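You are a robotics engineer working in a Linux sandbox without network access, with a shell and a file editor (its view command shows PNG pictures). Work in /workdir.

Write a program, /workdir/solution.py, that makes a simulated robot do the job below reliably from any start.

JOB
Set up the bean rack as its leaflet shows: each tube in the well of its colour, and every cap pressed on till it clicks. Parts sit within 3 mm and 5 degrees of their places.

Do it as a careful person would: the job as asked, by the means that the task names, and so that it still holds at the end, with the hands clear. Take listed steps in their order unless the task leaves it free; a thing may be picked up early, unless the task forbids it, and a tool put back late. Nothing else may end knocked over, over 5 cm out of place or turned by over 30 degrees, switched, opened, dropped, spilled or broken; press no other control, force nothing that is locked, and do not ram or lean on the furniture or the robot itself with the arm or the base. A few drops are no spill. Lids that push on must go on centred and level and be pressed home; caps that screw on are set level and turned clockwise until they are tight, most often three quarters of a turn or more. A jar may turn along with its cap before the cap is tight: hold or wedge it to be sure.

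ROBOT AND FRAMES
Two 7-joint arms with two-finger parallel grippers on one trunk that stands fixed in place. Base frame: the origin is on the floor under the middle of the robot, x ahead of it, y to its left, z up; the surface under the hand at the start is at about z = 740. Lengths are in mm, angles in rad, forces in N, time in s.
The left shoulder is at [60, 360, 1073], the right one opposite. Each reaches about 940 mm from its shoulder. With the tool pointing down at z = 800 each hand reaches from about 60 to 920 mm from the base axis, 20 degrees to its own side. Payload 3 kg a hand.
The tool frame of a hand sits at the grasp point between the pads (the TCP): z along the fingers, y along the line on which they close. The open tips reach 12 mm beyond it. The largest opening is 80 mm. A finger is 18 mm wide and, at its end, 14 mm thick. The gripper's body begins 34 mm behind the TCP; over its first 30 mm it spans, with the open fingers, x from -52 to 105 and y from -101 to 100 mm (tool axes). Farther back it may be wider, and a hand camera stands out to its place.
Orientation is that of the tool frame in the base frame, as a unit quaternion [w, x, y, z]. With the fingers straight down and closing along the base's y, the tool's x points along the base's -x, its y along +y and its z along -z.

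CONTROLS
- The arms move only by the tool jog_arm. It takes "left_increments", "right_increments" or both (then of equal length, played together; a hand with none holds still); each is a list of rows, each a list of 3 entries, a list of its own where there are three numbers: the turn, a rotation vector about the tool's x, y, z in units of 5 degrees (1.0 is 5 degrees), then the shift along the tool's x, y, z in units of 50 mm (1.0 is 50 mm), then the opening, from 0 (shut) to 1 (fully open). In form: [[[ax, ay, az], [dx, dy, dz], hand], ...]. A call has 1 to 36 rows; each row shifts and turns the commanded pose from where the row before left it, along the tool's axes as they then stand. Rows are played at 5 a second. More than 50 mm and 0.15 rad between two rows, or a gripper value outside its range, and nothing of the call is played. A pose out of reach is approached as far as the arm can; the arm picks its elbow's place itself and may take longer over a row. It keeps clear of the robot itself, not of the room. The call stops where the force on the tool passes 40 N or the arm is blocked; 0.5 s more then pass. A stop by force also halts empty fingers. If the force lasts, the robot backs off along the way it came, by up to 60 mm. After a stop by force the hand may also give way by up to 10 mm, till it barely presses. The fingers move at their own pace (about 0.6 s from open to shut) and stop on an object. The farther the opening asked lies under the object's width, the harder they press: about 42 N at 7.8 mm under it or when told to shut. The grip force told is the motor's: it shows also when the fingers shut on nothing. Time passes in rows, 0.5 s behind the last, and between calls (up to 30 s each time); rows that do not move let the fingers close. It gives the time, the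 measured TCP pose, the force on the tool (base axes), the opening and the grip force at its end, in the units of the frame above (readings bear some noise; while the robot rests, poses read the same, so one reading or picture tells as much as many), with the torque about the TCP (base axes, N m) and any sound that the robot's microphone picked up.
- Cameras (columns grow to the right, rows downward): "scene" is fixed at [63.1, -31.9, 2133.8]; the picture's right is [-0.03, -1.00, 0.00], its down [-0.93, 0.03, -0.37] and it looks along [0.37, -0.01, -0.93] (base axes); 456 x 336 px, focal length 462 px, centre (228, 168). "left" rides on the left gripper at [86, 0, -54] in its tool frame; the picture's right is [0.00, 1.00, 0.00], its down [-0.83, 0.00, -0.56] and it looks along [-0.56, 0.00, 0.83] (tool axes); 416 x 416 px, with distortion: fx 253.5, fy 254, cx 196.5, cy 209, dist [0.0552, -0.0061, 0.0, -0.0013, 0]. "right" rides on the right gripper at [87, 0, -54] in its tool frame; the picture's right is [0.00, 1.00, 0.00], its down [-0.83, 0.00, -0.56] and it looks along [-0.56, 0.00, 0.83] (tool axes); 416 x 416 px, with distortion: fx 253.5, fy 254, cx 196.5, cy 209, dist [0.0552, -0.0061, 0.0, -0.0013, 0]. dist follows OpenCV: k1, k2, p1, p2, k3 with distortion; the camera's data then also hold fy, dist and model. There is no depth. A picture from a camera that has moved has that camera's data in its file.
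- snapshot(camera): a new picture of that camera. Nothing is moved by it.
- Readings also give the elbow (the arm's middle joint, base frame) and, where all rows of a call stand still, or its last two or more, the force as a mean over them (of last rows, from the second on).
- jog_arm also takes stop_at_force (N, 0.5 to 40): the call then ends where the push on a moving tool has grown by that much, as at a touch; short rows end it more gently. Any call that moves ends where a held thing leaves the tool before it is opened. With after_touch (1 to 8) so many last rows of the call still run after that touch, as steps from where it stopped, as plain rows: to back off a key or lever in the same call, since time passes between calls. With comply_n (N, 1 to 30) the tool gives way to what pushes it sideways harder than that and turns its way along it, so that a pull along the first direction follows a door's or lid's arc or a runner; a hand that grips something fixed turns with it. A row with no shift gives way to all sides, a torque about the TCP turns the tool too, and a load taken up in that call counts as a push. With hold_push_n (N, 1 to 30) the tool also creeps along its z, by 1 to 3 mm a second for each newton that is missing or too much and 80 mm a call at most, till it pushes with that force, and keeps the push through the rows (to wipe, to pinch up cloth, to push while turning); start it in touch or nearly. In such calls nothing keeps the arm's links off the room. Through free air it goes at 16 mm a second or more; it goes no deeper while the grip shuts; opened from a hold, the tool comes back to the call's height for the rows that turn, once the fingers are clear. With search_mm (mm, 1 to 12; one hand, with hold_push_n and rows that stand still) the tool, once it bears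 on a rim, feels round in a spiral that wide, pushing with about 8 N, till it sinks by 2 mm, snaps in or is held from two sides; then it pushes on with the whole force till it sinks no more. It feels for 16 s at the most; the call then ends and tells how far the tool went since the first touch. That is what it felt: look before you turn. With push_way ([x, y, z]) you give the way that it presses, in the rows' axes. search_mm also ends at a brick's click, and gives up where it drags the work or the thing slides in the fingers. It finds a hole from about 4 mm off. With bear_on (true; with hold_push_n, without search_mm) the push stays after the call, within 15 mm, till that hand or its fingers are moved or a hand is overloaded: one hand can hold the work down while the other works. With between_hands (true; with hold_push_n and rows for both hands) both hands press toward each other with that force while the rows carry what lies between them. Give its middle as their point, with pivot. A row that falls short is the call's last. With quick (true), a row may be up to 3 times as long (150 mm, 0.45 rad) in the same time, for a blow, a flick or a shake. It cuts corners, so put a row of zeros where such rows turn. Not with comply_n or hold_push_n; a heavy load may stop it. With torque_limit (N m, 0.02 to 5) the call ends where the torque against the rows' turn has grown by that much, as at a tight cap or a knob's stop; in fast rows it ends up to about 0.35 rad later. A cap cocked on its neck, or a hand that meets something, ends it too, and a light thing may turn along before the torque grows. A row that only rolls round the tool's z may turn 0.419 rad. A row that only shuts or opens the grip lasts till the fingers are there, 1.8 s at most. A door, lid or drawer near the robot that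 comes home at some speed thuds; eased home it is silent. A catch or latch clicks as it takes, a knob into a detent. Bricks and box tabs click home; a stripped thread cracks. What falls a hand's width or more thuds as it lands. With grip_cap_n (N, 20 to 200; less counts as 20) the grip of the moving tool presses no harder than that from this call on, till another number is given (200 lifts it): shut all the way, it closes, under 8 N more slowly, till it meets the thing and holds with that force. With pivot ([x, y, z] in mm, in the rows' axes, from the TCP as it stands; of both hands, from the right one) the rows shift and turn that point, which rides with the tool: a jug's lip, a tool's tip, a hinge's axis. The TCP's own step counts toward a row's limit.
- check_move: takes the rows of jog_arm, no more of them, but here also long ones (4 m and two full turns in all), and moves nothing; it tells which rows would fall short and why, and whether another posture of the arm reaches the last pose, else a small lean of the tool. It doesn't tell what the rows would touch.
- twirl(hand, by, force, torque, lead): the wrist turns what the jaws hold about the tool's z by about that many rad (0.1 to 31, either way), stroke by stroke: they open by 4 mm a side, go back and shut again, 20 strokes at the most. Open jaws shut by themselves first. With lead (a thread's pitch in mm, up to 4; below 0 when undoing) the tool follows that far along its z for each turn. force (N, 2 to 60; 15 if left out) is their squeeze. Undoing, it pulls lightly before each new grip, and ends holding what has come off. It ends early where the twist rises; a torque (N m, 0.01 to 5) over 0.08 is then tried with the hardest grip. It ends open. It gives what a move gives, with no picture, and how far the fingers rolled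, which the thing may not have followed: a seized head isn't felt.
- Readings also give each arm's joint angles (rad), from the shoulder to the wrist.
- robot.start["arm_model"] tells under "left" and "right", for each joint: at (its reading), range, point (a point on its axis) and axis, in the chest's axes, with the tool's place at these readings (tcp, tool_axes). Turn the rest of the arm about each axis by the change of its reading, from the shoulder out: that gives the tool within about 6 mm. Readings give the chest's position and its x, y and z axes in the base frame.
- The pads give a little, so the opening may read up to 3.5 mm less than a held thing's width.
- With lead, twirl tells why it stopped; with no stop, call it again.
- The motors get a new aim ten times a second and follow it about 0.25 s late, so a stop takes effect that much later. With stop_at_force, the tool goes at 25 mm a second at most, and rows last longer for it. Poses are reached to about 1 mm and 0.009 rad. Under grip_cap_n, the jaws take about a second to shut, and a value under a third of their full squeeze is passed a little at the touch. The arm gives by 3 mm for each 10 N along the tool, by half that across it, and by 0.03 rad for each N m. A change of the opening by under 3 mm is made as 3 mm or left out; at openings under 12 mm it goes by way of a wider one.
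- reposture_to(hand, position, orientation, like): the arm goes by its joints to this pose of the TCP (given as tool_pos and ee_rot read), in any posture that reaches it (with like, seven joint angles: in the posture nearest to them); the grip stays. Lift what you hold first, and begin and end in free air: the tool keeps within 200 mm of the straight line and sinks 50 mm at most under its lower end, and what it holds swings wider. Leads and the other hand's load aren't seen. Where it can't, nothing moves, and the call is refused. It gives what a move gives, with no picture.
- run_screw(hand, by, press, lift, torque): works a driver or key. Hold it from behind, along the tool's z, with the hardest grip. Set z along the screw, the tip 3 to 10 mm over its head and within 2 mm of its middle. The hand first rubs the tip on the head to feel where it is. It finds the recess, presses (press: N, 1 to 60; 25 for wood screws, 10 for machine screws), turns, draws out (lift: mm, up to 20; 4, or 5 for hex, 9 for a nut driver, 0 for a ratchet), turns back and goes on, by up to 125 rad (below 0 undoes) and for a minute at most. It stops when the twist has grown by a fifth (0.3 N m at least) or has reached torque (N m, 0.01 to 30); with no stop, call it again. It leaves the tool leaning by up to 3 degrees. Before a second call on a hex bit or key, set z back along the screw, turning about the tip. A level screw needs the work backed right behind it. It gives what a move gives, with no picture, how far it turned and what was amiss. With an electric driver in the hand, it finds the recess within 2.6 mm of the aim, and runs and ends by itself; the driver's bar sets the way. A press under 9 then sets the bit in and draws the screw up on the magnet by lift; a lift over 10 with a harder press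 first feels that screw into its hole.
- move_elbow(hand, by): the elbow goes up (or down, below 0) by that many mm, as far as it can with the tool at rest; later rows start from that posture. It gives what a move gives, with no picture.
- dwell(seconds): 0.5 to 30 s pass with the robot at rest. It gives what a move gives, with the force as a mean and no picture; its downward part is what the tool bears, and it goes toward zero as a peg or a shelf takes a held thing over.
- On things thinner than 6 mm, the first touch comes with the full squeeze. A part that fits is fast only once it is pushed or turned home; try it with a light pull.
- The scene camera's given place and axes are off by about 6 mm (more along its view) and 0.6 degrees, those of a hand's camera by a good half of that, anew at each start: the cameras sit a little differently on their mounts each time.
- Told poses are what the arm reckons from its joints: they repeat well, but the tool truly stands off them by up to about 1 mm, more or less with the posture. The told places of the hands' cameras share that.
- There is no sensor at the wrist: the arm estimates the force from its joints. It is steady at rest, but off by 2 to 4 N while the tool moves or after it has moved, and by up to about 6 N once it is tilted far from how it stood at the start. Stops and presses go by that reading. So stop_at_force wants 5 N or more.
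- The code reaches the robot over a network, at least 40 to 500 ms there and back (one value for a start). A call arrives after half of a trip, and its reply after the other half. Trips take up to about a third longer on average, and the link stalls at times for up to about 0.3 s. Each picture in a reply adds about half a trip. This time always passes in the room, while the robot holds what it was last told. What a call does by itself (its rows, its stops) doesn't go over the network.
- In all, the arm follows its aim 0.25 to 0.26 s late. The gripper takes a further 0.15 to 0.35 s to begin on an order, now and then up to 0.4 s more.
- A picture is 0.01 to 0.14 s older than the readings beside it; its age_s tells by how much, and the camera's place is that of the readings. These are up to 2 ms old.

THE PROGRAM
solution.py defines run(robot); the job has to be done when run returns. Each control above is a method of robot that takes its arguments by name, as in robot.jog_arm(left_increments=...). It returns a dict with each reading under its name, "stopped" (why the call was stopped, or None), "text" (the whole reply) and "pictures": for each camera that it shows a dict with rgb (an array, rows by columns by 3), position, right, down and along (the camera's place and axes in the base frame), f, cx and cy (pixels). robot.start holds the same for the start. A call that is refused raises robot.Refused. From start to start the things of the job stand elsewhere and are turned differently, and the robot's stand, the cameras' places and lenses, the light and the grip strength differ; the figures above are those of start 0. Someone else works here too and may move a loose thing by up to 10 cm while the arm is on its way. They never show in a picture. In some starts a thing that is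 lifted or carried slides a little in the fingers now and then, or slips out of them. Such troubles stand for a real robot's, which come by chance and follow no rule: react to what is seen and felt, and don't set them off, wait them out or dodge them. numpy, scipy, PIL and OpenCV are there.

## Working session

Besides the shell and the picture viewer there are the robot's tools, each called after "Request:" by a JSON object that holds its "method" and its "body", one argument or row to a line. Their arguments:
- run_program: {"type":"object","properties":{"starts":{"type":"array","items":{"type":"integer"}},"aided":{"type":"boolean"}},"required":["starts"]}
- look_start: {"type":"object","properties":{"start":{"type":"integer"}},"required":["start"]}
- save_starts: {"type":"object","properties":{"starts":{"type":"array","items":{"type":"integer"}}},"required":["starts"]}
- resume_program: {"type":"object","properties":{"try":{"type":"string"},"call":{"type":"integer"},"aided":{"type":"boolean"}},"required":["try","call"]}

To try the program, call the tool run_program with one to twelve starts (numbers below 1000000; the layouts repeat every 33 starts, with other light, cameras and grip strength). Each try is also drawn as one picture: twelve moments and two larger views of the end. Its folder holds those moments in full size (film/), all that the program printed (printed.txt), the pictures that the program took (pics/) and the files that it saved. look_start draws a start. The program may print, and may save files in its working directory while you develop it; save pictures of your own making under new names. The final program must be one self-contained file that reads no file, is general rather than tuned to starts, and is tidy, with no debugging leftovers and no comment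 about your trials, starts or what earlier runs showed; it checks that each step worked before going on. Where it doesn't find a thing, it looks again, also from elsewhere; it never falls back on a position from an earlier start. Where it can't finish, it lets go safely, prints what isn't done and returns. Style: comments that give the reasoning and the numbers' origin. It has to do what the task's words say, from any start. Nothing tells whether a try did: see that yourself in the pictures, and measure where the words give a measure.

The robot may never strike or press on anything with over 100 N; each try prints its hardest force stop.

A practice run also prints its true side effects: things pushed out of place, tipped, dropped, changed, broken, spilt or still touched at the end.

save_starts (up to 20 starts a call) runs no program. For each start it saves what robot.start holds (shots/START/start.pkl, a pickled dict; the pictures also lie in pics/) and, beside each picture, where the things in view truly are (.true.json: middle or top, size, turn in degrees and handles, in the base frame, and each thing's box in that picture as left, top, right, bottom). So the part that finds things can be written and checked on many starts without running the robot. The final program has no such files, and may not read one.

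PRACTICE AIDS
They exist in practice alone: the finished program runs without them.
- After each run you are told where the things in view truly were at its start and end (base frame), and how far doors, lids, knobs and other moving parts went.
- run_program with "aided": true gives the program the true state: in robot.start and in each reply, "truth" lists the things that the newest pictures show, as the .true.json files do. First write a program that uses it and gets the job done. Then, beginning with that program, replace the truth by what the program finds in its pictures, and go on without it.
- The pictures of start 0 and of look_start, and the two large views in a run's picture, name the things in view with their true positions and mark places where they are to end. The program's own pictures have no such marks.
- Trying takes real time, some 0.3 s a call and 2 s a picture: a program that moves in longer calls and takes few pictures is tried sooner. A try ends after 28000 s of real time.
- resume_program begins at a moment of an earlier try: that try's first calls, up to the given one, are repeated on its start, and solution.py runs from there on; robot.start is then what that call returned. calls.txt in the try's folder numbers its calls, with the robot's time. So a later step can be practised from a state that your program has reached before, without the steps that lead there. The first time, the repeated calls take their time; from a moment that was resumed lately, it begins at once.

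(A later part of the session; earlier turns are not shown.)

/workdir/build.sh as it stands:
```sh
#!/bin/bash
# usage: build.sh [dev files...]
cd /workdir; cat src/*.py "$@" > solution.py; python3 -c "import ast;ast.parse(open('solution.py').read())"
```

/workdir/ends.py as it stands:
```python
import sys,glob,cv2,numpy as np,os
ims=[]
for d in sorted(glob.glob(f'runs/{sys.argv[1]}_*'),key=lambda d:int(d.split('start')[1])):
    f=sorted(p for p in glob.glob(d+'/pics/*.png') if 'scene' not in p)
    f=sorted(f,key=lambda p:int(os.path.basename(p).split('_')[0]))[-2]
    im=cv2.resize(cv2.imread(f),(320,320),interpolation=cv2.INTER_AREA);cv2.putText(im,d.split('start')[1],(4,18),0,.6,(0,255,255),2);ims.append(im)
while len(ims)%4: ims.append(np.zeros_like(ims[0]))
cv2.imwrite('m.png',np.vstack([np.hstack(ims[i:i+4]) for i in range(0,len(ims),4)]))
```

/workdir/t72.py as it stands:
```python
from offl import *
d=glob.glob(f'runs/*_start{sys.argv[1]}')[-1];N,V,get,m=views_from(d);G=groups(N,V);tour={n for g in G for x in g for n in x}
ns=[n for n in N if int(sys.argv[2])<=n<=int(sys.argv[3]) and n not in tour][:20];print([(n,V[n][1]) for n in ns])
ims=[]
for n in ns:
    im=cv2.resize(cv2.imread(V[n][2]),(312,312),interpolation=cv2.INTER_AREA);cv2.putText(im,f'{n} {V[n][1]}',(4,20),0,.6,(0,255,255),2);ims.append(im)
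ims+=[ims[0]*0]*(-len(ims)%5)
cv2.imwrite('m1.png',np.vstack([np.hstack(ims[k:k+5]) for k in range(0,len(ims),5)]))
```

Request:
{"method": "resume_program", "body": {
  "try": "037_start1061",
  "call": 78
}}

```text
start 1061: the program ran to its end; ended at 192 s after 0 calls; force stops 1, the hardest at 40 N; side effects: br bar is still touched; picture: runs/040_start1061/film.png
truly, at the start (base frame, mm): bean rack base middle [784.0, 27.0, 785.0], turned 0.0 degrees; oak guide bar middle [567.0, -53.0, 770.0], turned -88.0 degrees; red bean tube middle [445.0, 97.0, 755.0], turned 94.0 degrees; yellow bean tube middle [681.0, 142.0, 803.0], turned -111.0 degrees; green bean tube middle [548.0, 229.0, 804.0], turned 55.0 degrees; blue bean tube middle [636.0, 208.0, 803.0], turned 39.0 degrees; purple bean tube middle [640.0, -121.0, 804.0], turned -30.0 degrees; tube cap middle [688.0, -391.0, 749.0], turned 174.0 degrees; tube cap middle [723.0, -178.0, 765.0], turned -163.0 degrees; tube cap middle [711.0, -60.0, 765.0], turned -119.0 degrees; tube cap middle [552.0, -310.0, 765.0], turned -177.0 degrees; tube cap middle [456.0, -253.0, 749.0], turned -77.0 degrees; rack parts board middle [642.0, -50.0, 752.0], turned -88.0 degrees; bean rack leaflet middle [903.0, -333.0, 873.0], turned -89.0 degrees; red napkin middle [603.0, -529.0, 748.0], its own corners [[572.0, -402.0, 741.0], [641.0, -584.0, 754.0], [619.0, -482.0, 755.0], [730.0, -535.0, 749.0]], 36% lying open
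truly, at the end (base frame, mm): bean rack base middle [328.0, 11.0, 772.0], turned -87.0 degrees; oak guide bar middle [334.0, 11.0, 797.0], turned -87.0 degrees; red bean tube middle [445.0, 97.0, 755.0], turned 94.0 degrees; yellow bean tube middle [681.0, 142.0, 804.0], turned -111.0 degrees; green bean tube middle [548.0, 229.0, 804.0], turned 55.0 degrees; blue bean tube middle [636.0, 208.0, 804.0], turned 39.0 degrees; purple bean tube middle [712.0, -298.0, 804.0], turned -31.0 degrees; tube cap middle [688.0, -391.0, 749.0], turned 174.0 degrees; tube cap middle [723.0, -178.0, 765.0], turned -163.0 degrees; tube cap middle [711.0, -60.0, 765.0], turned -119.0 degrees; tube cap middle [552.0, -310.0, 765.0], turned -177.0 degrees; tube cap middle [456.0, -253.0, 749.0], turned -77.0 degrees; rack parts board middle [642.0, -50.0, 752.0], turned -88.0 degrees
stopped in row 4 (right hand): the force on the tool changed by as much as was asked; the commanded pose now lies on the row's line, as far along as the tool got | [-0.8, -0.8, 0.3] [-1.6, -2.1, 0.8] [603.4, 329.2, 1171.3] [334.3, 12.7, 796.8] | clock: 191.8
left_tool_pos: [603.4, 329.2, 1171.3]
left_ee_rot: [0.002, 0.499, 0.866, 0.001]
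left_force: [-0.8, -0.8, 0.3]
left_wrist_torque: [-0.04, -0.16, -0.1]
left_finger_gap: 79.9
left_finger_force: 0.1
left_joint angles: [-0.195, -0.063, 0.244, 1.883, 0.016, 1.316, -1.002]
left_elbow: [123.0, 351.9, 1392.9]
right_tool_pos: [334.3, 12.7, 796.8]
right_ee_rot: [-0.012, 0.723, -0.691, -0.011]
right_force: [-1.6, -2.1, 0.8]
right_wrist_torque: [-0.07, -0.09, -0.05]
right_finger_gap: 45.1
right_
```

```bash
cd /workdir; ./build.sh; cmp solution.py bak/final_f.py && echo restored
```

```text
restored
```

Request:
{"method": "run_program", "body": {
  "starts": [1072,1073,1074,1075,1076,1110,1111,1112,1114,1092,1056,1118]
}}

```text
start 1072: the program ran to its end; ended at 1267 s after 550 calls; force stops 0; side effects: none; picture: runs/041_start1072/film.png
truly, at the start (base frame, mm): bean rack base middle [735.0, 1.0, 788.0], turned 93.0 degrees; oak guide bar middle [565.0, -50.0, 770.0], turned -90.0 degrees; red bean tube middle [541.0, 268.0, 788.0], turned 148.0 degrees; yellow bean tube middle [441.0, -31.0, 755.0], turned -92.0 degrees; green bean tube middle [477.0, 62.0, 788.0], turned 64.0 degrees; blue bean tube middle [629.0, 48.0, 804.0], turned -103.0 degrees; purple bean tube middle [831.0, 216.0, 755.0], turned -84.0 degrees; tube cap middle [497.0, -102.0, 758.0], turned -68.0 degrees; tube cap middle [517.0, -345.0, 758.0], turned 58.0 degrees; tube cap middle [623.0, -240.0, 765.0], turned 60.0 degrees; tube cap middle [711.0, -309.0, 765.0], turned 89.0 degrees; tube cap middle [527.0, -241.0, 765.0], turned -91.0 degrees; rack parts board middle [640.0, -50.0, 752.0], turned -90.0 degrees; red napkin middle [603.0, -529.0, 748.0], its own corners [[572.0, -402.0, 741.0], [641.0, -584.0, 754.0], [619.0, -482.0,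 755.0], [730.0, -535.0, 749.0]], 36% lying open; bean rack leaflet middle [909.0, -275.0, 873.0], turned -92.0 degrees
truly, at the end (base frame, mm): bean rack base middle [341.0, 1.0, 772.0], turned 90.0 degrees; oak guide bar middle [335.0, 1.0, 797.0], turned -90.0 degrees; red bean tube middle [336.0, -100.0, 800.0], turned 73.0 degrees; yellow bean tube middle [336.0, -49.0, 800.0], turned 75.0 degrees; green bean tube middle [336.0, 1.0, 799.0], turned 19.0 degrees; blue bean tube middle [335.0, 51.0, 800.0], turned 168.0 degrees; purple bean tube middle [335.0, 100.0, 800.0], turned -128.0 degrees; tube cap middle [336.0, -100.0, 842.0], turned -136.0 degrees; tube cap middle [336.0, 1.0, 842.0], turned -59.0 degrees; tube cap middle [336.0, -49.0, 842.0], turned 91.0 degrees; tube cap middle [335.0, 100.0, 842.0], turned 150.0 degrees; tube cap middle [335.0, 51.0, 842.0], turned -30.0 degrees
Trouble: the yellow tube has left the fingers
Trouble: the purple tube has left the fingers
Trouble: the yellow tube has left the fingers
Trouble: the blue tube has left the fingers
The rack is set up, and all five caps have clicked.

start 1073: the program ran to its end; ended at 619 s after 277 calls; force stops 0; side effects: none; picture: runs/041_start1073/film.png
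truly, at the start (base frame, mm): bean rack base middle [791.0, -37.0, 788.0], turned 98.0 degrees; oak guide bar middle [615.0, -50.0, 770.0], turned -90.0 degrees; red bean tube middle [512.0, 91.0, 788.0], turned -147.0 degrees; yellow bean tube middle [498.0, -73.0, 755.0], turned 89.0 degrees; green bean tube middle [666.0, 255.0, 788.0], turned -26.0 degrees; blue bean tube middle [784.0, 304.0, 755.0], turned -1.0 degrees; purple bean tube middle [723.0, 214.0, 803.0], turned -1.0 degrees; tube cap middle [775.0, -240.0, 765.0], turned 90.0 degrees; tube cap middle [547.0, -146.0, 758.0], turned 81.0 degrees; tube cap middle [618.0, -238.0, 765.0], turned 44.0 degrees; tube cap middle [701.0, -229.0, 765.0], turned -40.0 degrees; tube cap middle [583.0, -308.0, 765.0], turned 129.0 degrees; rack parts board middle [690.0, -50.0, 752.0], turned -90.0 degrees; bean rack leaflet middle [960.0, -320.0, 873.0], turned -90.0 degrees; red napkin middle [653.0, -529.0, 748.0], its own corners [[622.0, -402.0, 741.0], [691.0, -584.0, 754.0], [669.0, -482.0, 755.0], [780.0, -535.0, 749.0]], 36% lying open
truly, at the end (base frame, mm): bean rack base middle [391.0, -1.0, 772.0], turned 90.0 degrees; oak guide bar middle [384.0, -1.0, 797.0], turned -90.0 degrees; red bean tube middle [384.0, -100.0, 800.0], turned -176.0 degrees; yellow bean tube middle [384.0, -51.0, 800.0], turned -56.0 degrees; green bean tube middle [384.0, 0.0, 800.0], turned -118.0 degrees; blue bean tube middle [385.0, 50.0, 800.0], turned 124.0 degrees; purple bean tube middle [385.0, 100.0, 800.0], turned -34.0 degrees; tube cap middle [385.0, 100.0, 842.0], turned 134.0 degrees; tube cap middle [384.0, -100.0, 842.0], turned 154.0 degrees; tube cap middle [384.0, -51.0, 842.0], turned 74.0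 degrees; tube cap middle [384.0, 0.0, 842.0], turned -11.0 degrees; tube cap middle [385.0, 50.0, 842.0], turned 174.0 degrees
The rack is set up, and all five caps have clicked.

start 1074: the program ran to its end; ended at 699 s after 325 calls; force stops 0; side effects: none; picture: runs/041_start1074/film.png
truly, at the start (base frame, mm): bean rack base middle [733.0, 40.0, 788.0], turned -88.0 degrees; oak guide bar middle [565.0, 50.0, 770.0], turned -90.0 degrees; red bean tube middle [494.0, 320.0, 788.0], turned -117.0 degrees; yellow bean tube middle [736.0, 322.0, 803.0], turned -44.0 degrees; green bean tube middle [461.0, 260.0, 788.0], turned 54.0 degrees; blue bean tube middle [644.0, 161.0, 803.0], turned -119.0 degrees; purple bean tube middle [716.0, 266.0, 803.0], turned -134.0 degrees; tube cap middle [497.0, -217.0, 758.0], turned 19.0 degrees; tube cap middle [637.0, -226.0, 765.0], turned 167.0 degrees; tube cap middle [620.0, -104.0, 765.0], turned 179.0 degrees; tube cap middle [498.0, -51.0, 758.0], turned -93.0 degrees; tube cap middle [652.0, 103.0, 765.0], turned 77.0 degrees; rack parts board middle [640.0, 50.0, 752.0], turned -90.0 degrees
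truly, at the end (base frame, mm): bean rack base middle [315.0, 1.0, 772.0], turned -90.0 degrees; oak guide bar middle [321.0, 2.0, 797.0], turned -90.0 degrees; red bean tube middle [321.0, 102.0, 800.0], turned -132.0 degrees; yellow bean tube middle [320.0, 52.0, 800.0], turned -75.0 degrees; green bean tube middle [321.0, 2.0, 800.0], turned 8.0 degrees; blue bean tube middle [321.0, -49.0, 800.0], turned -165.0 degrees; purple bean tube middle [321.0, -99.0, 800.0], turned -180.0 degrees; tube cap middle [321.0, -99.0, 842.0], turned 76.0 degrees; tube cap middle [321.0, -49.0, 842.0], turned -176.0 degrees; tube cap middle [320.0, 52.0, 842.0], turned -152.0 degrees; tube cap middle [321.0, 102.0, 842.0], turned -139.0 degrees; tube cap middle [321.0, 2.0, 842.0], turned 46.0 degrees; red napkin middle [603.0, -429.0, 748.0], its own corners [[572.0, -302.0, 741.0], [641.0, -484.0, 754.0], [619.0, -382.0, 755.0], [730.0, -435.0, 749.0]], 36% lying open
Trouble: the base has left the fingers
Trouble: the fingers missed the cap for the blue tube
The rack is set up, and all five caps have clicked.

start 1075: the program ran to its end; ended at 528 s after 251 calls; force stops 0; side effects: none; picture: runs/041_start1075/film.png
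truly, at the start (base frame, mm): bean rack base middle [699.0, 100.0, 788.0], turned -90.0 degrees; oak guide bar middle [565.0, 100.0, 770.0], turned -90.0 degrees; red bean tube middle [524.0, 310.0, 804.0], turned -64.0 degrees; yellow bean tube middle [762.0, 371.0, 803.0], turned 176.0 degrees; green bean tube middle [589.0, 410.0, 788.0], turned 33.0 degrees; blue bean tube middle [655.0, 276.0, 803.0], turned 6.0 degrees; purple bean tube middle [840.0, 260.0, 755.0], turned 87.0 degrees; tube cap middle [498.0, -78.0, 758.0], turned 92.0 degrees; tube cap middle [455.0, -154.0, 749.0], turned 107.0 degrees; tube cap middle [713.0, -101.0, 765.0], turned 28.0 degrees; tube cap middle [736.0, -189.0, 765.0], turned -77.0 degrees; tube cap middle [637.0, -80.0, 765.0], turned 152.0 degrees; rack parts board middle [640.0, 100.0, 752.0], turned -90.0 degrees; red napkin middle [603.0, -379.0, 748.0], its own corners [[572.0, -252.0, 741.0], [641.0, -434.0, 754.0], [619.0, -332.0, 755.0], [730.0, -385.0, 749.0]], 36% lying open; bean rack leaflet middle [895.0, -175.0, 873.0], turned -87.0 degrees
truly, at the end (base frame, mm): bean rack base middle [327.0, 3.0, 772.0], turned -89.0 degrees; oak guide bar middle [332.0, 3.0, 797.0], turned -89.0 degrees; red bean tube middle [332.0, 104.0, 800.0], turned -109.0 degrees; yellow bean tube middle [331.0, 54.0, 799.0], turned 84.0 degrees; green bean tube middle [332.0, 3.0, 799.0], turned 3.0 degrees; blue bean tube middle [332.0, -46.0, 799.0], turned -37.0 degrees; purple bean tube middle [333.0, -97.0, 800.0], turned -42.0 degrees; tube cap middle [332.0, 104.0, 842.0], turned 32.0 degrees; tube cap middle [333.0, -97.0, 842.0], turned -17.0 degrees; tube cap middle [332.0, 3.0, 842.0], turned 74.0 degrees;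 tube cap middle [332.0, -46.0, 842.0], turned -15.0 degrees; tube cap middle [331.0, 54.0, 842.0], turned -178.0 degrees; red napkin middle [603.0, -379.0, 748.0], its own corners [[572.0, -252.0, 741.0], [641.0, -434.0, 754.0], [619.0, -332.0, 755.0], [730.0, -385.0, 749.0]], 36% lying open
The rack is set up, and all five caps have clicked.

start 1076: the program ran to its end; ended at 734 s after 344 calls; force stops 0; side effects: none; picture: runs/041_start1076/film.png
truly, at the start (base frame, mm): bean rack base middle [718.0, 50.0, 788.0], turned -86.0 degrees; oak guide bar middle [565.0, 0.0, 770.0], turned -90.0 degrees; red bean tube middle [521.0, 350.0, 755.0], turned 1.0 degrees; yellow bean tube middle [752.0, 224.0, 803.0], turned 83.0 degrees; green bean tube middle [430.0, 171.0, 755.0], turned -87.0 degrees; blue bean tube middle [836.0, 285.0, 755.0], turned -89.0 degrees; purple bean tube middle [673.0, 353.0, 755.0], turned 178.0 degrees; tube cap middle [690.0, -262.0, 765.0], turned -93.0 degrees; tube cap middle [629.0, -179.0, 765.0], turned -162.0 degrees; tube cap middle [578.0, -348.0, 750.0], turned -143.0 degrees; tube cap middle [621.0, -43.0, 765.0], turned -91.0 degrees; tube cap middle [458.0, -269.0, 749.0], turned 92.0 degrees; rack parts board middle [640.0, 0.0, 752.0], turned -90.0 degrees; red napkin middle [603.0, -479.0, 748.0], its own corners [[572.0, -353.0, 740.0], [641.0, -534.0, 754.0], [619.0, -432.0, 755.0], [730.0, -485.0, 749.0]], 36% lying open; bean rack leaflet middle [895.0, -241.0, 873.0], turned -89.0 degrees
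truly, at the end (base frame, mm): bean rack base middle [329.0, 0.0, 772.0], turned -90.0 degrees; oak guide bar middle [334.0, 0.0, 797.0], turned -90.0 degrees; red bean tube middle [336.0, 101.0, 800.0], turned -165.0 degrees; yellow bean tube middle [335.0, 50.0, 800.0], turned 22.0 degrees; green bean tube middle [335.0, 1.0, 800.0], turned -17.0 degrees; blue bean tube middle [333.0, -50.0, 799.0], turned 115.0 degrees; purple bean tube middle [334.0, -100.0, 800.0], turned -35.0 degrees; tube cap middle [335.0, 1.0, 842.0], turned -48.0 degrees; tube cap middle [335.0, 50.0, 842.0], turned -90.0 degrees; tube cap middle [333.0, -50.0, 842.0], turned 172.0 degrees; tube cap middle [336.0, 101.0, 842.0], turned -63.0 degrees; tube cap middle [334.0, -100.0, 842.0], turned -63.0 degrees; red napkin middle [603.0, -479.0, 748.0], its own corners [[572.0, -352.0, 741.0], [641.0, -534.0, 754.0], [619.0, -432.0, 755.0], [730.0, -485.0, 749.0]], 36% lying open
Trouble: the fingers missed the cap for the yellow tube
The rack is set up, and all five caps have clicked.

start 1110: the program ran to its end; ended at 530 s after 258 calls; force stops 0; side effects: none; picture: runs/041_start1110/film.png
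truly, at the start (base frame, mm): bean rack base middle [722.0, 39.0, 788.0], turned 96.0 degrees; oak guide bar middle [564.0, 21.0, 770.0], turned -89.0 degrees; red bean tube middle [441.0, 186.0, 755.0], turned -92.0 degrees; yellow bean tube middle [753.0, 219.0, 803.0], turned -116.0 degrees; green bean tube middle [490.0, 73.0, 788.0], turned -119.0 degrees; blue bean tube middle [655.0, 282.0, 803.0], turned -180.0 degrees; purple bean tube middle [760.0, 274.0, 803.0], turned 70.0 degrees; tube cap middle [608.0, -217.0, 765.0], turned -17.0 degrees; tube cap middle [732.0, -280.0, 758.0], turned -155.0 degrees; tube cap middle [624.0, -111.0, 765.0], turned -167.0 degrees; tube cap middle [495.0, 20.0, 758.0], turned -82.0 degrees; tube cap middle [534.0, -202.0, 765.0], turned 148.0 degrees; bean rack leaflet middle [898.0, -330.0, 873.0], turned -92.0 degrees; rack parts board middle [639.0, 22.0, 752.0], turned -89.0 degrees; red napkin middle [603.0, -479.0, 748.0], its own corners [[572.0, -352.0, 741.0], [641.0, -534.0, 754.0], [619.0, -432.0, 755.0], [730.0, -485.0, 749.0]], 36% lying open
truly, at the end (base frame, mm): bean rack base middle [340.0, 19.0, 772.0], turned 91.0 degrees; oak guide bar middle [335.0, 19.0, 797.0], turned -90.0 degrees; red bean tube middle [335.0, -81.0, 800.0], turned 20.0 degrees; yellow bean tube middle [335.0, -32.0, 800.0], turned -139.0 degrees; green bean tube middle [334.0, 19.0, 800.0], turned -161.0 degrees; blue bean tube middle [334.0, 69.0, 800.0], turned 137.0 degrees; purple bean tube middle [335.0, 118.0, 800.0], turned 12.0 degrees; tube cap middle [334.0, 19.0, 842.0], turned 28.0 degrees; tube cap middle [335.0, 118.0, 842.0], turned -163.0 degrees; tube cap middle [335.0, -81.0, 842.0], turned -152.0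 degrees; tube cap middle [335.0, -32.0, 842.0], turned -25.0 degrees; tube cap middle [334.0, 69.0, 842.0], turned -166.0 degrees; red napkin middle [603.0, -479.0, 748.0], its own corners [[572.0, -352.0, 741.0], [641.0, -534.0, 754.0], [619.0, -432.0, 755.0], [730.0, -485.0, 749.0]], 36% lying open
The rack is set up, and all five caps have clicked.

start 1111: the program ran to its end; ended at 852 s after 404 calls; force stops 0; side effects: none; picture: runs/041_start1111/film.png
truly, at the start (base frame, mm): bean rack base middle [801.0, 89.0, 788.0], turned -89.0 degrees; oak guide bar middle [667.0, 87.0, 770.0], turned -89.0 degrees; red bean tube middle [548.0, 312.0, 755.0], turned 99.0 degrees; yellow bean tube middle [827.0, 357.0, 803.0], turned 94.0 degrees; green bean tube middle [722.0, 203.0, 804.0], turned -20.0 degrees; blue bean tube middle [736.0, 448.0, 755.0], turned -176.0 degrees; purple bean tube middle [746.0, 284.0, 803.0], turned -80.0 degrees; tube cap middle [713.0, -105.0, 765.0], turned 83.0 degrees; tube cap middle [755.0, -194.0, 765.0], turned 169.0 degrees; tube cap middle [835.0, -175.0, 765.0], turned -163.0 degrees; tube cap middle [631.0, -116.0, 765.0], turned -83.0 degrees; tube cap middle [720.0, 117.0, 765.0], turned 2.0 degrees; red napkin middle [703.0, -379.0, 748.0], its own corners [[672.0, -252.0, 741.0], [741.0, -434.0, 754.0], [719.0, -332.0, 755.0], [830.0, -385.0, 749.0]], 36% lying open; rack parts board middle [742.0, 88.0, 752.0], turned -89.0 degrees; bean rack leaflet middle [996.0, -187.0, 873.0], turned -90.0 degrees
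truly, at the end (base frame, mm): bean rack base middle [432.0, 9.0, 772.0], turned -89.0 degrees; oak guide bar middle [438.0, 10.0, 797.0], turned -89.0 degrees; red bean tube middle [437.0, 110.0, 800.0], turned -123.0 degrees; yellow bean tube middle [437.0, 59.0, 800.0], turned 48.0 degrees; green bean tube middle [438.0, 9.0, 800.0], turned -67.0 degrees; blue bean tube middle [439.0, -40.0, 800.0], turned -78.0 degrees; purple bean tube middle [440.0, -89.0, 800.0], turned -123.0 degrees; tube cap middle [438.0, 9.0, 842.0], turned 16.0 degrees; tube cap middle [439.0, -40.0, 842.0], turned 170.0 degrees; tube cap middle [440.0, -89.0, 842.0], turned -116.0 degrees; tube cap middle [437.0, 110.0, 842.0], turned -68.0 degrees; tube cap middle [437.0, 59.0, 842.0], turned -28.0 degrees; red napkin middle [703.0, -379.0, 748.0], its own corners [[672.0, -252.0, 741.0], [741.0, -434.0, 754.0], [719.0, -332.0, 755.0], [830.0, -385.0, 749.0]], 36% lying open
Trouble: the base has left the fingers
Trouble: the green tube has left the fingers
Trouble: the cap for the yellow tube has left the fingers
The rack is set up, and all five caps have clicked.

start 1112: the program ran to its end; ended at 530 s after 243 calls; force stops 0; side effects: none; picture: runs/041_start1112/film.png
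truly, at the start (base frame, mm): bean rack base middle [688.0, 14.0, 788.0], turned -91.0 degrees; oak guide bar middle [554.0, 17.0, 770.0], turned -91.0 degrees; red bean tube middle [483.0, 151.0, 788.0], turned 74.0 degrees; yellow bean tube middle [750.0, 213.0, 803.0], turned -162.0 degrees; green bean tube middle [537.0, 228.0, 804.0], turned 158.0 degrees; blue bean tube middle [755.0, 298.0, 803.0], turned 1.0 degrees; purple bean tube middle [699.0, 248.0, 803.0], turned -126.0 degrees; tube cap middle [709.0, -177.0, 765.0], turned 89.0 degrees; tube cap middle [672.0, -290.0, 757.0], turned -108.0 degrees; tube cap middle [657.0, -185.0, 765.0], turned 87.0 degrees; tube cap middle [535.0, -287.0, 757.0], turned -130.0 degrees; tube cap middle [571.0, -175.0, 765.0], turned -36.0 degrees; rack parts board middle [629.0, 15.0, 752.0], turned -91.0 degrees
truly, at the end (base frame, mm): bean rack base middle [318.0, -2.0, 772.0], turned -91.0 degrees; oak guide bar middle [325.0, -2.0, 797.0], turned -91.0 degrees; red bean tube middle [327.0, 98.0, 800.0], turned 88.0 degrees; yellow bean tube middle [326.0, 48.0, 800.0], turned 126.0 degrees; green bean tube middle [325.0, -2.0, 800.0], turned 122.0 degrees; blue bean tube middle [323.0, -53.0, 800.0], turned -103.0 degrees; purple bean tube middle [323.0, -103.0, 800.0], turned -170.0 degrees; tube cap middle [325.0, -2.0, 842.0], turned 146.0 degrees; tube cap middle [323.0, -103.0, 842.0], turned -118.0 degrees; tube cap middle [327.0, 98.0, 842.0], turned 146.0 degrees; tube cap middle [323.0, -53.0, 842.0], turned -110.0 degrees; tube cap middle [326.0, 48.0, 842.0], turned 6.0 degrees; red napkin middle [603.0, -479.0, 748.0], its own corners [[572.0, -352.0, 741.0], [641.0, -534.0, 754.0], [619.0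, -432.0, 755.0], [730.0, -485.0, 749.0]], 36% lying open; bean rack leaflet middle [891.0, -270.0, 873.0], turned -93.0 degrees
The rack is set up, and all five caps have clicked.

start 1114: the program ran to its end; ended at 556 s after 263 calls; force stops 0; side effects: none; picture: runs/041_start1114/film.png
truly, at the start (base frame, mm): bean rack base middle [747.0, -16.0, 788.0], turned -89.0 degrees; oak guide bar middle [613.0, -18.0, 770.0], turned -89.0 degrees; red bean tube middle [533.0, 237.0, 788.0], turned 53.0 degrees; yellow bean tube middle [874.0, 73.0, 755.0], turned -90.0 degrees; green bean tube middle [658.0, 213.0, 804.0], turned 172.0 degrees; blue bean tube middle [833.0, 19.0, 788.0], turned -174.0 degrees; purple bean tube middle [707.0, 262.0, 803.0], turned 157.0 degrees; tube cap middle [776.0, -206.0, 765.0], turned 91.0 degrees; tube cap middle [782.0, -284.0, 765.0], turned -59.0 degrees; tube cap middle [662.0, -196.0, 765.0], turned 1.0 degrees; tube cap middle [545.0, -82.0, 757.0], turned -152.0 degrees; tube cap middle [673.0, -127.0, 765.0], turned 175.0 degrees; rack parts board middle [688.0, -17.0, 752.0], turned -89.0 degrees; red napkin middle [653.0, -479.0, 748.0], its own corners [[622.0, -352.0, 741.0], [691.0, -534.0, 754.0], [669.0, -432.0, 755.0], [780.0, -485.0, 749.0]], 36% lying open; bean rack leaflet middle [946.0, -257.0, 873.0], turned -91.0 degrees
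truly, at the end (base frame, mm): bean rack base middle [378.0, 2.0, 772.0], turned -89.0 degrees; oak guide bar middle [383.0, 2.0, 797.0], turned -89.0 degrees; red bean tube middle [382.0, 102.0, 800.0], turned 20.0 degrees; yellow bean tube middle [382.0, 53.0, 800.0], turned -168.0 degrees; green bean tube middle [383.0, 3.0, 800.0], turned 142.0 degrees; blue bean tube middle [384.0, -48.0, 800.0], turned -129.0 degrees; purple bean tube middle [384.0, -98.0, 800.0], turned 112.0 degrees; tube cap middle [384.0, -48.0, 842.0], turned 151.0 degrees; tube cap middle [384.0, -98.0, 842.0], turned 2.0 degrees; tube cap middle [382.0, 53.0, 842.0], turned 32.0 degrees; tube cap middle [382.0, 102.0, 842.0], turned 154.0 degrees; tube cap middle [383.0, 3.0, 842.0], turned -169.0 degrees; red napkin middle [653.0, -479.0, 748.0], its own corners [[622.0, -352.0, 741.0], [691.0, -534.0, 754.0], [669.0, -432.0, 755.0], [780.0, -485.0, 749.0]], 36% lying open
The rack is set up, and all five caps have clicked.

start 1092: the program ran to its end; ended at 585 s after 271 calls; force stops 0; side effects: none; picture: runs/041_start1092/film.png
truly, at the start (base frame, mm): bean rack base middle [778.0, 148.0, 788.0], turned -81.0 degrees; oak guide bar middle [615.0, 100.0, 770.0], turned -90.0 degrees; red bean tube middle [661.0, 294.0, 804.0], turned 90.0 degrees; yellow bean tube middle [672.0, 102.0, 804.0], turned -35.0 degrees; green bean tube middle [523.0, 237.0, 788.0], turned -150.0 degrees; blue bean tube middle [800.0, 358.0, 803.0], turned -147.0 degrees; purple bean tube middle [699.0, 453.0, 755.0], turned 180.0 degrees; tube cap middle [743.0, -146.0, 765.0], turned 97.0 degrees; tube cap middle [582.0, -155.0, 765.0], turned -27.0 degrees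; tube cap middle [496.0, 18.0, 749.0], turned 92.0 degrees; tube cap middle [660.0, -115.0, 765.0], turned -61.0 degrees; tube cap middle [593.0, -82.0, 765.0], turned 110.0 degrees; rack parts board middle [690.0, 100.0, 752.0], turned -90.0 degrees; red napkin middle [653.0, -379.0, 748.0], its own corners [[622.0, -252.0, 741.0], [691.0, -434.0, 754.0], [669.0, -332.0, 755.0], [780.0, -385.0, 749.0]], 36% lying open
truly, at the end (base frame, mm): bean rack base middle [376.0, -25.0, 772.0], turned -89.0 degrees; oak guide bar middle [382.0, -25.0, 797.0], turned -88.0 degrees; red bean tube middle [379.0, 75.0, 799.0], turned 44.0 degrees; yellow bean tube middle [380.0, 25.0, 799.0], turned -80.0 degrees; green bean tube middle [382.0, -25.0, 800.0], turned -180.0 degrees; blue bean tube middle [383.0, -75.0, 800.0], turned 125.0 degrees; purple bean tube middle [385.0, -124.0, 800.0], turned 58.0 degrees; tube cap middle [385.0, -124.0, 842.0], turned 111.0 degrees; tube cap middle [380.0, 25.0, 842.0], turned 4.0 degrees; tube cap middle [383.0, -75.0, 842.0], turned 135.0 degrees; tube cap middle [382.0, -25.0, 842.0], turned -31.0 degrees; tube cap middle [379.0, 75.0, 842.0], turned 139.0 degrees; red napkin middle [653.0, -379.0, 748.0], its own corners [[622.0, -252.0, 741.0], [691.0, -434.0, 754.0], [669.0, -332.0, 755.0], [780.0, -385.0, 749.0]], 36% lying open
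The rack is set up, and all five caps have clicked.

start 1056: the program ran to its end; ended at 577 s after 267 calls; force stops 0; side effects: none; picture: runs/041_start1056/film.png
truly, at the start (base frame, mm): bean rack base middle [699.0, 17.0, 788.0], turned -91.0 degrees; oak guide bar middle [565.0, 18.0, 770.0], turned -91.0 degrees; red bean tube middle [550.0, 281.0, 804.0], turned -173.0 degrees; yellow bean tube middle [646.0, 302.0, 803.0], turned 22.0 degrees; green bean tube middle [442.0, 197.0, 755.0], turned -77.0 degrees; blue bean tube middle [720.0, 301.0, 803.0], turned -91.0 degrees; purple bean tube middle [827.0, 181.0, 755.0], turned -90.0 degrees; tube cap middle [818.0, 76.0, 749.0], turned 168.0 degrees; tube cap middle [682.0, -238.0, 765.0], turned 89.0 degrees; tube cap middle [492.0, -90.0, 757.0], turned -121.0 degrees; tube cap middle [675.0, -169.0, 765.0], turned 81.0 degrees; tube cap middle [511.0, -277.0, 757.0], turned 74.0 degrees; rack parts board middle [640.0, 18.0, 752.0], turned -91.0 degrees; bean rack leaflet middle [916.0, -322.0, 873.0], turned -90.0 degrees
truly, at the end (base frame, mm): bean rack base middle [329.0, 21.0, 772.0], turned -90.0 degrees; oak guide bar middle [334.0, 22.0, 797.0], turned -90.0 degrees; red bean tube middle [335.0, 122.0, 799.0], turned 156.0 degrees; yellow bean tube middle [335.0, 72.0, 800.0], turned 21.0 degrees; green bean tube middle [334.0, 22.0, 799.0], turned 11.0 degrees; blue bean tube middle [335.0, -28.0, 800.0], turned -107.0 degrees; purple bean tube middle [333.0, -79.0, 800.0], turned 115.0 degrees; tube cap middle [333.0, -79.0, 842.0], turned -19.0 degrees; tube cap middle [334.0, 22.0, 842.0], turned 134.0 degrees; tube cap middle [335.0, 122.0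, 842.0], turned -170.0 degrees; tube cap middle [335.0, 72.0, 842.0], turned 125.0 degrees; tube cap middle [335.0, -28.0, 842.0], turned 102.0 degrees; red napkin middle [603.0, -479.0, 748.0], its own corners [[572.0, -352.0, 741.0], [641.0, -534.0, 754.0], [619.0, -432.0, 755.0], [730.0, -485.0, 749.0]], 36% lying open
The rack is set up, and all five caps have clicked.

start 1118: the program ran to its end; ended at 864 s after 400 calls; force stops 0; side effects: none; picture: runs/041_start1118/film.png
truly, at the start (base frame, mm): bean rack base middle [699.0, 50.0, 788.0], turned -90.0 degrees; oak guide bar middle [565.0, 50.0, 770.0], turned -90.0 degrees; red bean tube middle [461.0, 114.0, 788.0], turned 7.0 degrees; yellow bean tube middle [688.0, 271.0, 803.0], turned -152.0 degrees; green bean tube middle [459.0, 234.0, 788.0], turned 135.0 degrees; blue bean tube middle [623.0, 78.0, 804.0], turned -21.0 degrees; purple bean tube middle [844.0, 282.0, 755.0], turned -90.0 degrees; tube cap middle [785.0, 129.0, 757.0], turned 80.0 degrees; tube cap middle [526.0, -173.0, 765.0], turned 17.0 degrees; tube cap middle [498.0, -4.0, 758.0], turned 44.0 degrees; tube cap middle [507.0, -234.0, 758.0], turned 72.0 degrees; tube cap middle [497.0, -99.0, 758.0], turned 22.0 degrees; rack parts board middle [640.0, 50.0, 752.0], turned -90.0 degrees; red napkin middle [603.0, -429.0, 748.0], its own corners [[572.0, -302.0, 741.0], [641.0, -484.0, 754.0], [619.0, -382.0, 755.0], [730.0, -435.0, 749.0]], 36% lying open; bean rack leaflet middle [899.0, -182.0, 873.0], turned -89.0 degrees
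truly, at the end (base frame, mm): bean rack base middle [328.0, 2.0, 772.0], turned -90.0 degrees; oak guide bar middle [334.0, 2.0, 797.0], turned -90.0 degrees; red bean tube middle [334.0, 102.0, 800.0], turned 66.0 degrees; yellow bean tube middle [334.0, 53.0, 800.0], turned 177.0 degrees; green bean tube middle [334.0, 2.0, 800.0], turned 74.0 degrees; blue bean tube middle [334.0, -48.0, 800.0], turned -133.0 degrees; purple bean tube middle [334.0, -97.0, 800.0], turned -128.0 degrees; tube cap middle [334.0, -97.0, 842.0], turned -26.0 degrees; tube cap middle [334.0, 2.0, 842.0], turned 62.0 degrees; tube cap middle [334.0, 102.0, 842.0], turned -22.0 degrees; tube cap middle [334.0, -48.0, 842.0], turned -15.0 degrees; tube cap middle [334.0, 53.0, 842.0], turned -42.0 degrees; red napkin middle [603.0, -429.0, 748.0], its own corners [[572.0, -302.0, 741.0], [641.0, -484.0, 754.0], [619.0, -382.0, 755.0], [730.0, -435.0, 749.0]], 36% lying open
Trouble: the blue tube has left the fingers
Trouble: the blue tube has left the fingers
The rack is set up, and all five caps have clicked.
```

```bash
cd /workdir; export OMP_NUM_THREADS=1; cmp solution.py bak/final_f.py && cmp solution.py runs/041_start1118/solution.py && echo same; python3 ends.py 041; python3 t72.py 1072 85 400; cat runs/037_start*/printed.txt runs/041_start*/printed.txt | sed -E 's/(red|yellow|green|blue|purple) //' | sort | uniq -c; echo tries with drops: $(grep -l "left the fingers" runs/037_start*/printed.txt runs/041_start*/printed.txt | wc -l); awk 'length>120' solution.py | wc -l; grep -c "open(\|pickle\|truth\|imwrite\|traceback" solution.py; tail -5 solution.py
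```

```text
same
[(85, 'left'), (88, 'left'), (95, 'left'), (98, 'left'), (107, 'left'), (114, 'left'), (118, 'right'), (124, 'right'), (127, 'right'), (134, 'right'), (138, 'left'), (145, 'left'), (151, 'left'), (155, 'right'), (196, 'right'), (198, 'right'), (202, 'left'), (208, 'left'), (243, 'right'), (245, 'right')]
     24 The rack is set up, and all five caps have clicked.
      3 Trouble: the base has left the fingers
      2 Trouble: the cap for the tube has left the fingers
      3 Trouble: the fingers missed the cap for the tube
      1 Trouble: the guide bar does not seem to sit right
      1 Trouble: the tube does not seem to sit right
     10 Trouble: the tube has left the fingers
tries with drops: 6
0
0

def run(robot):
    job = Job(robot)
    job.do()
    job.finish()
```

View /workdir/m.png

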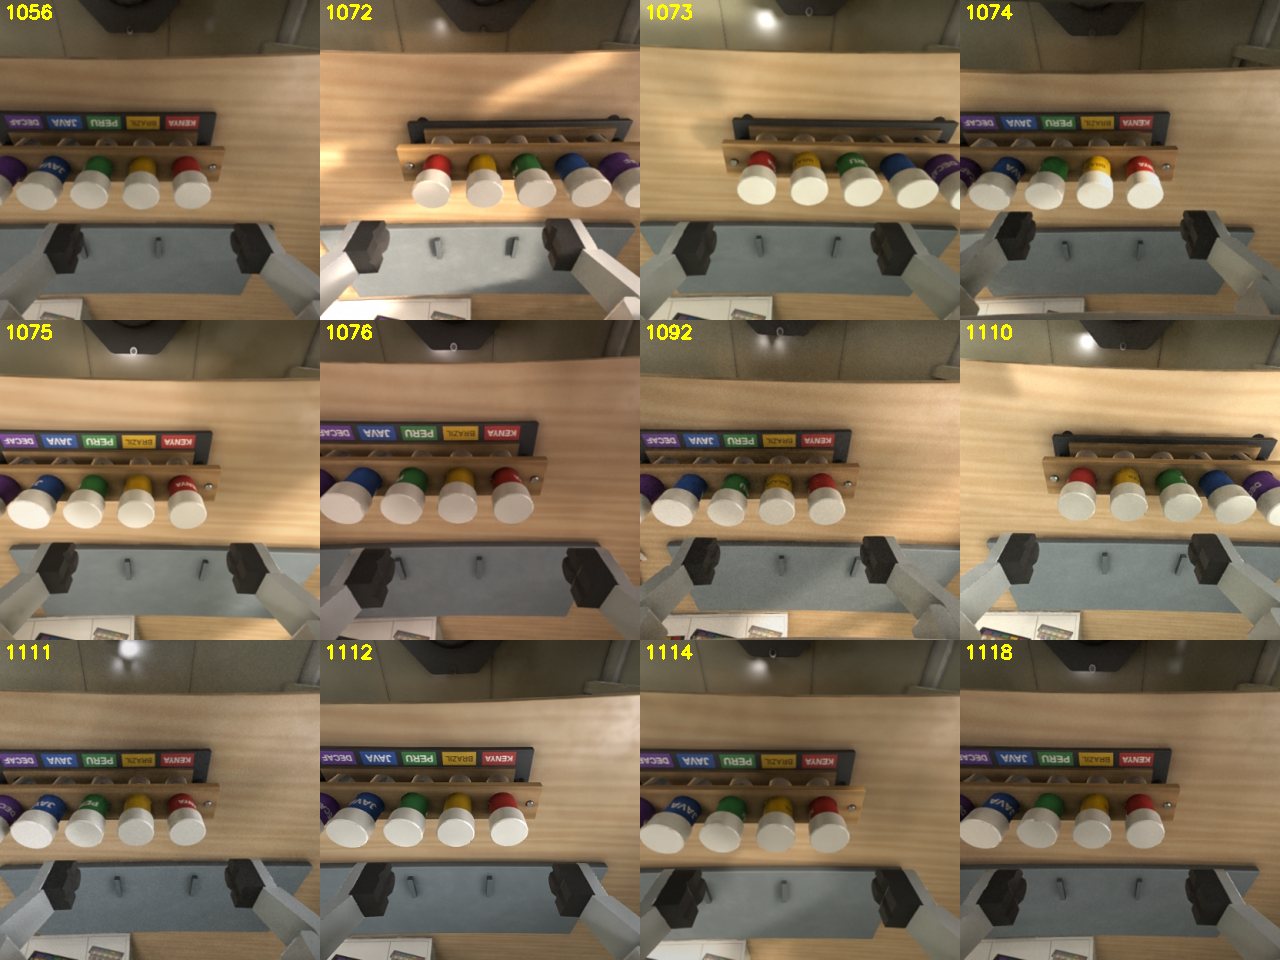

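View /workdir/m1.png

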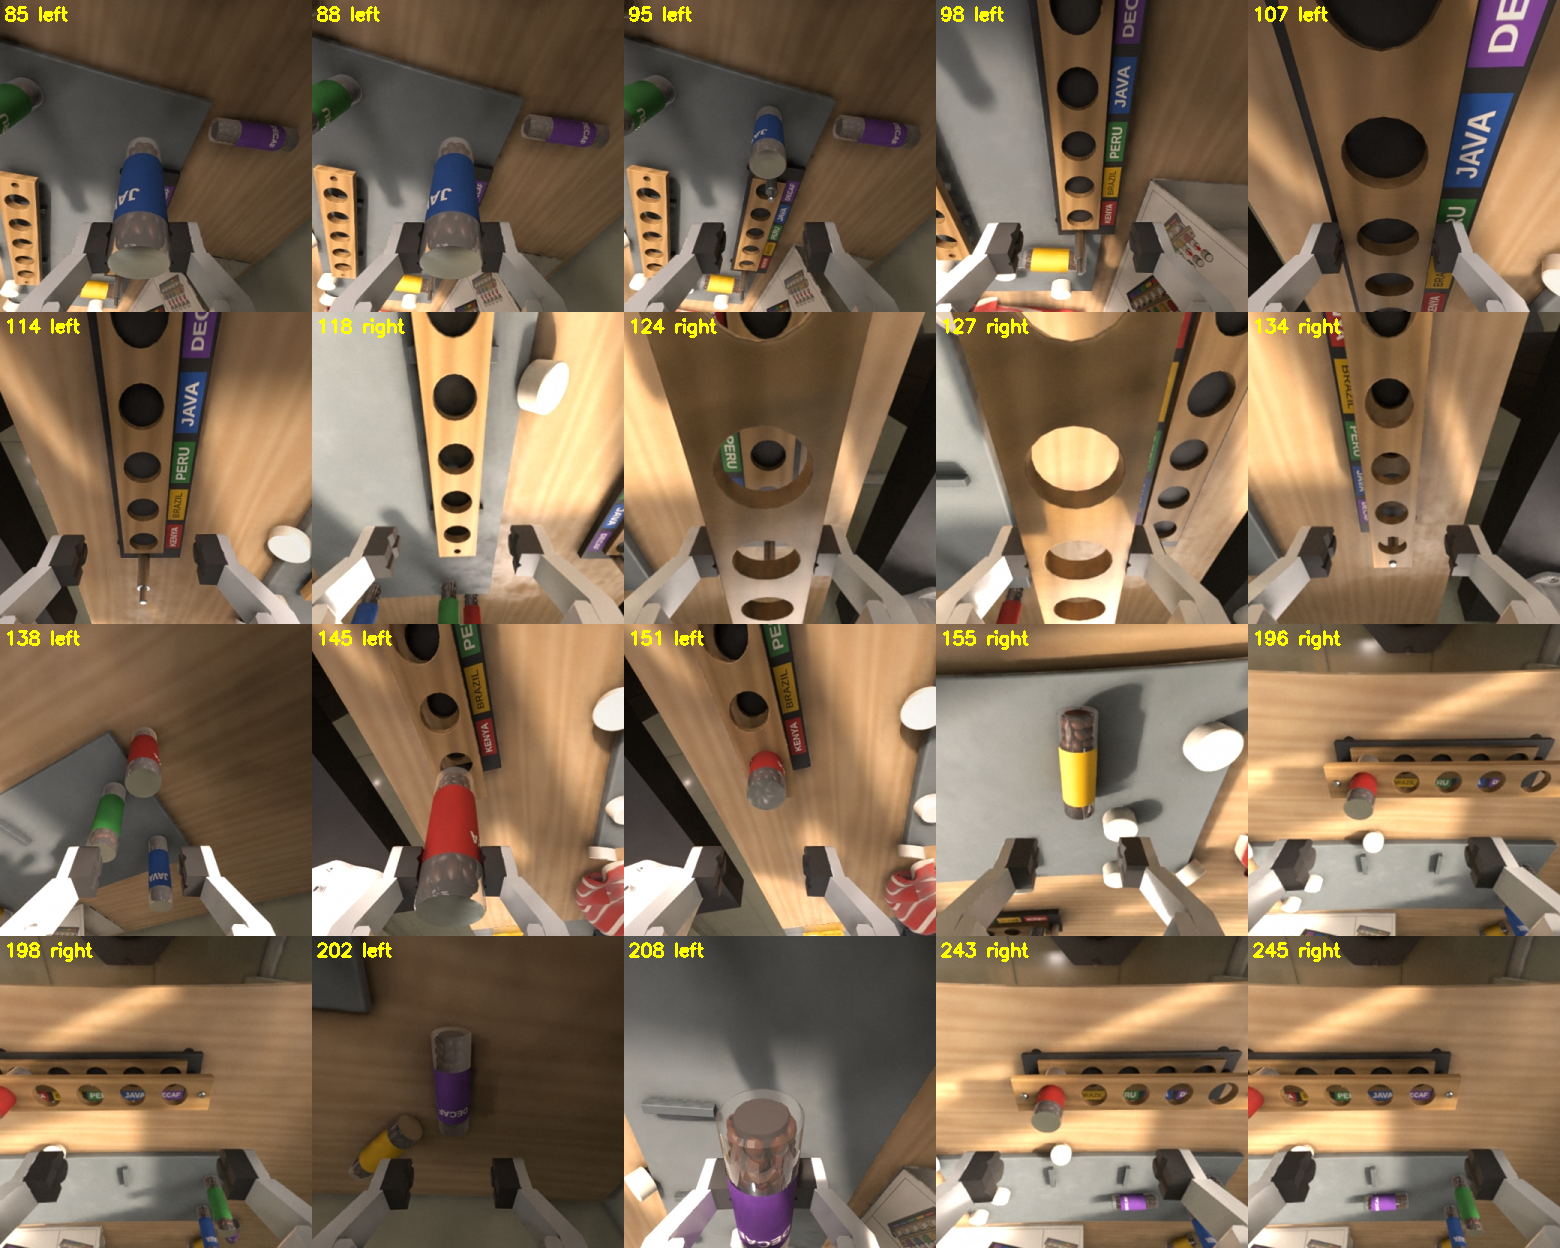

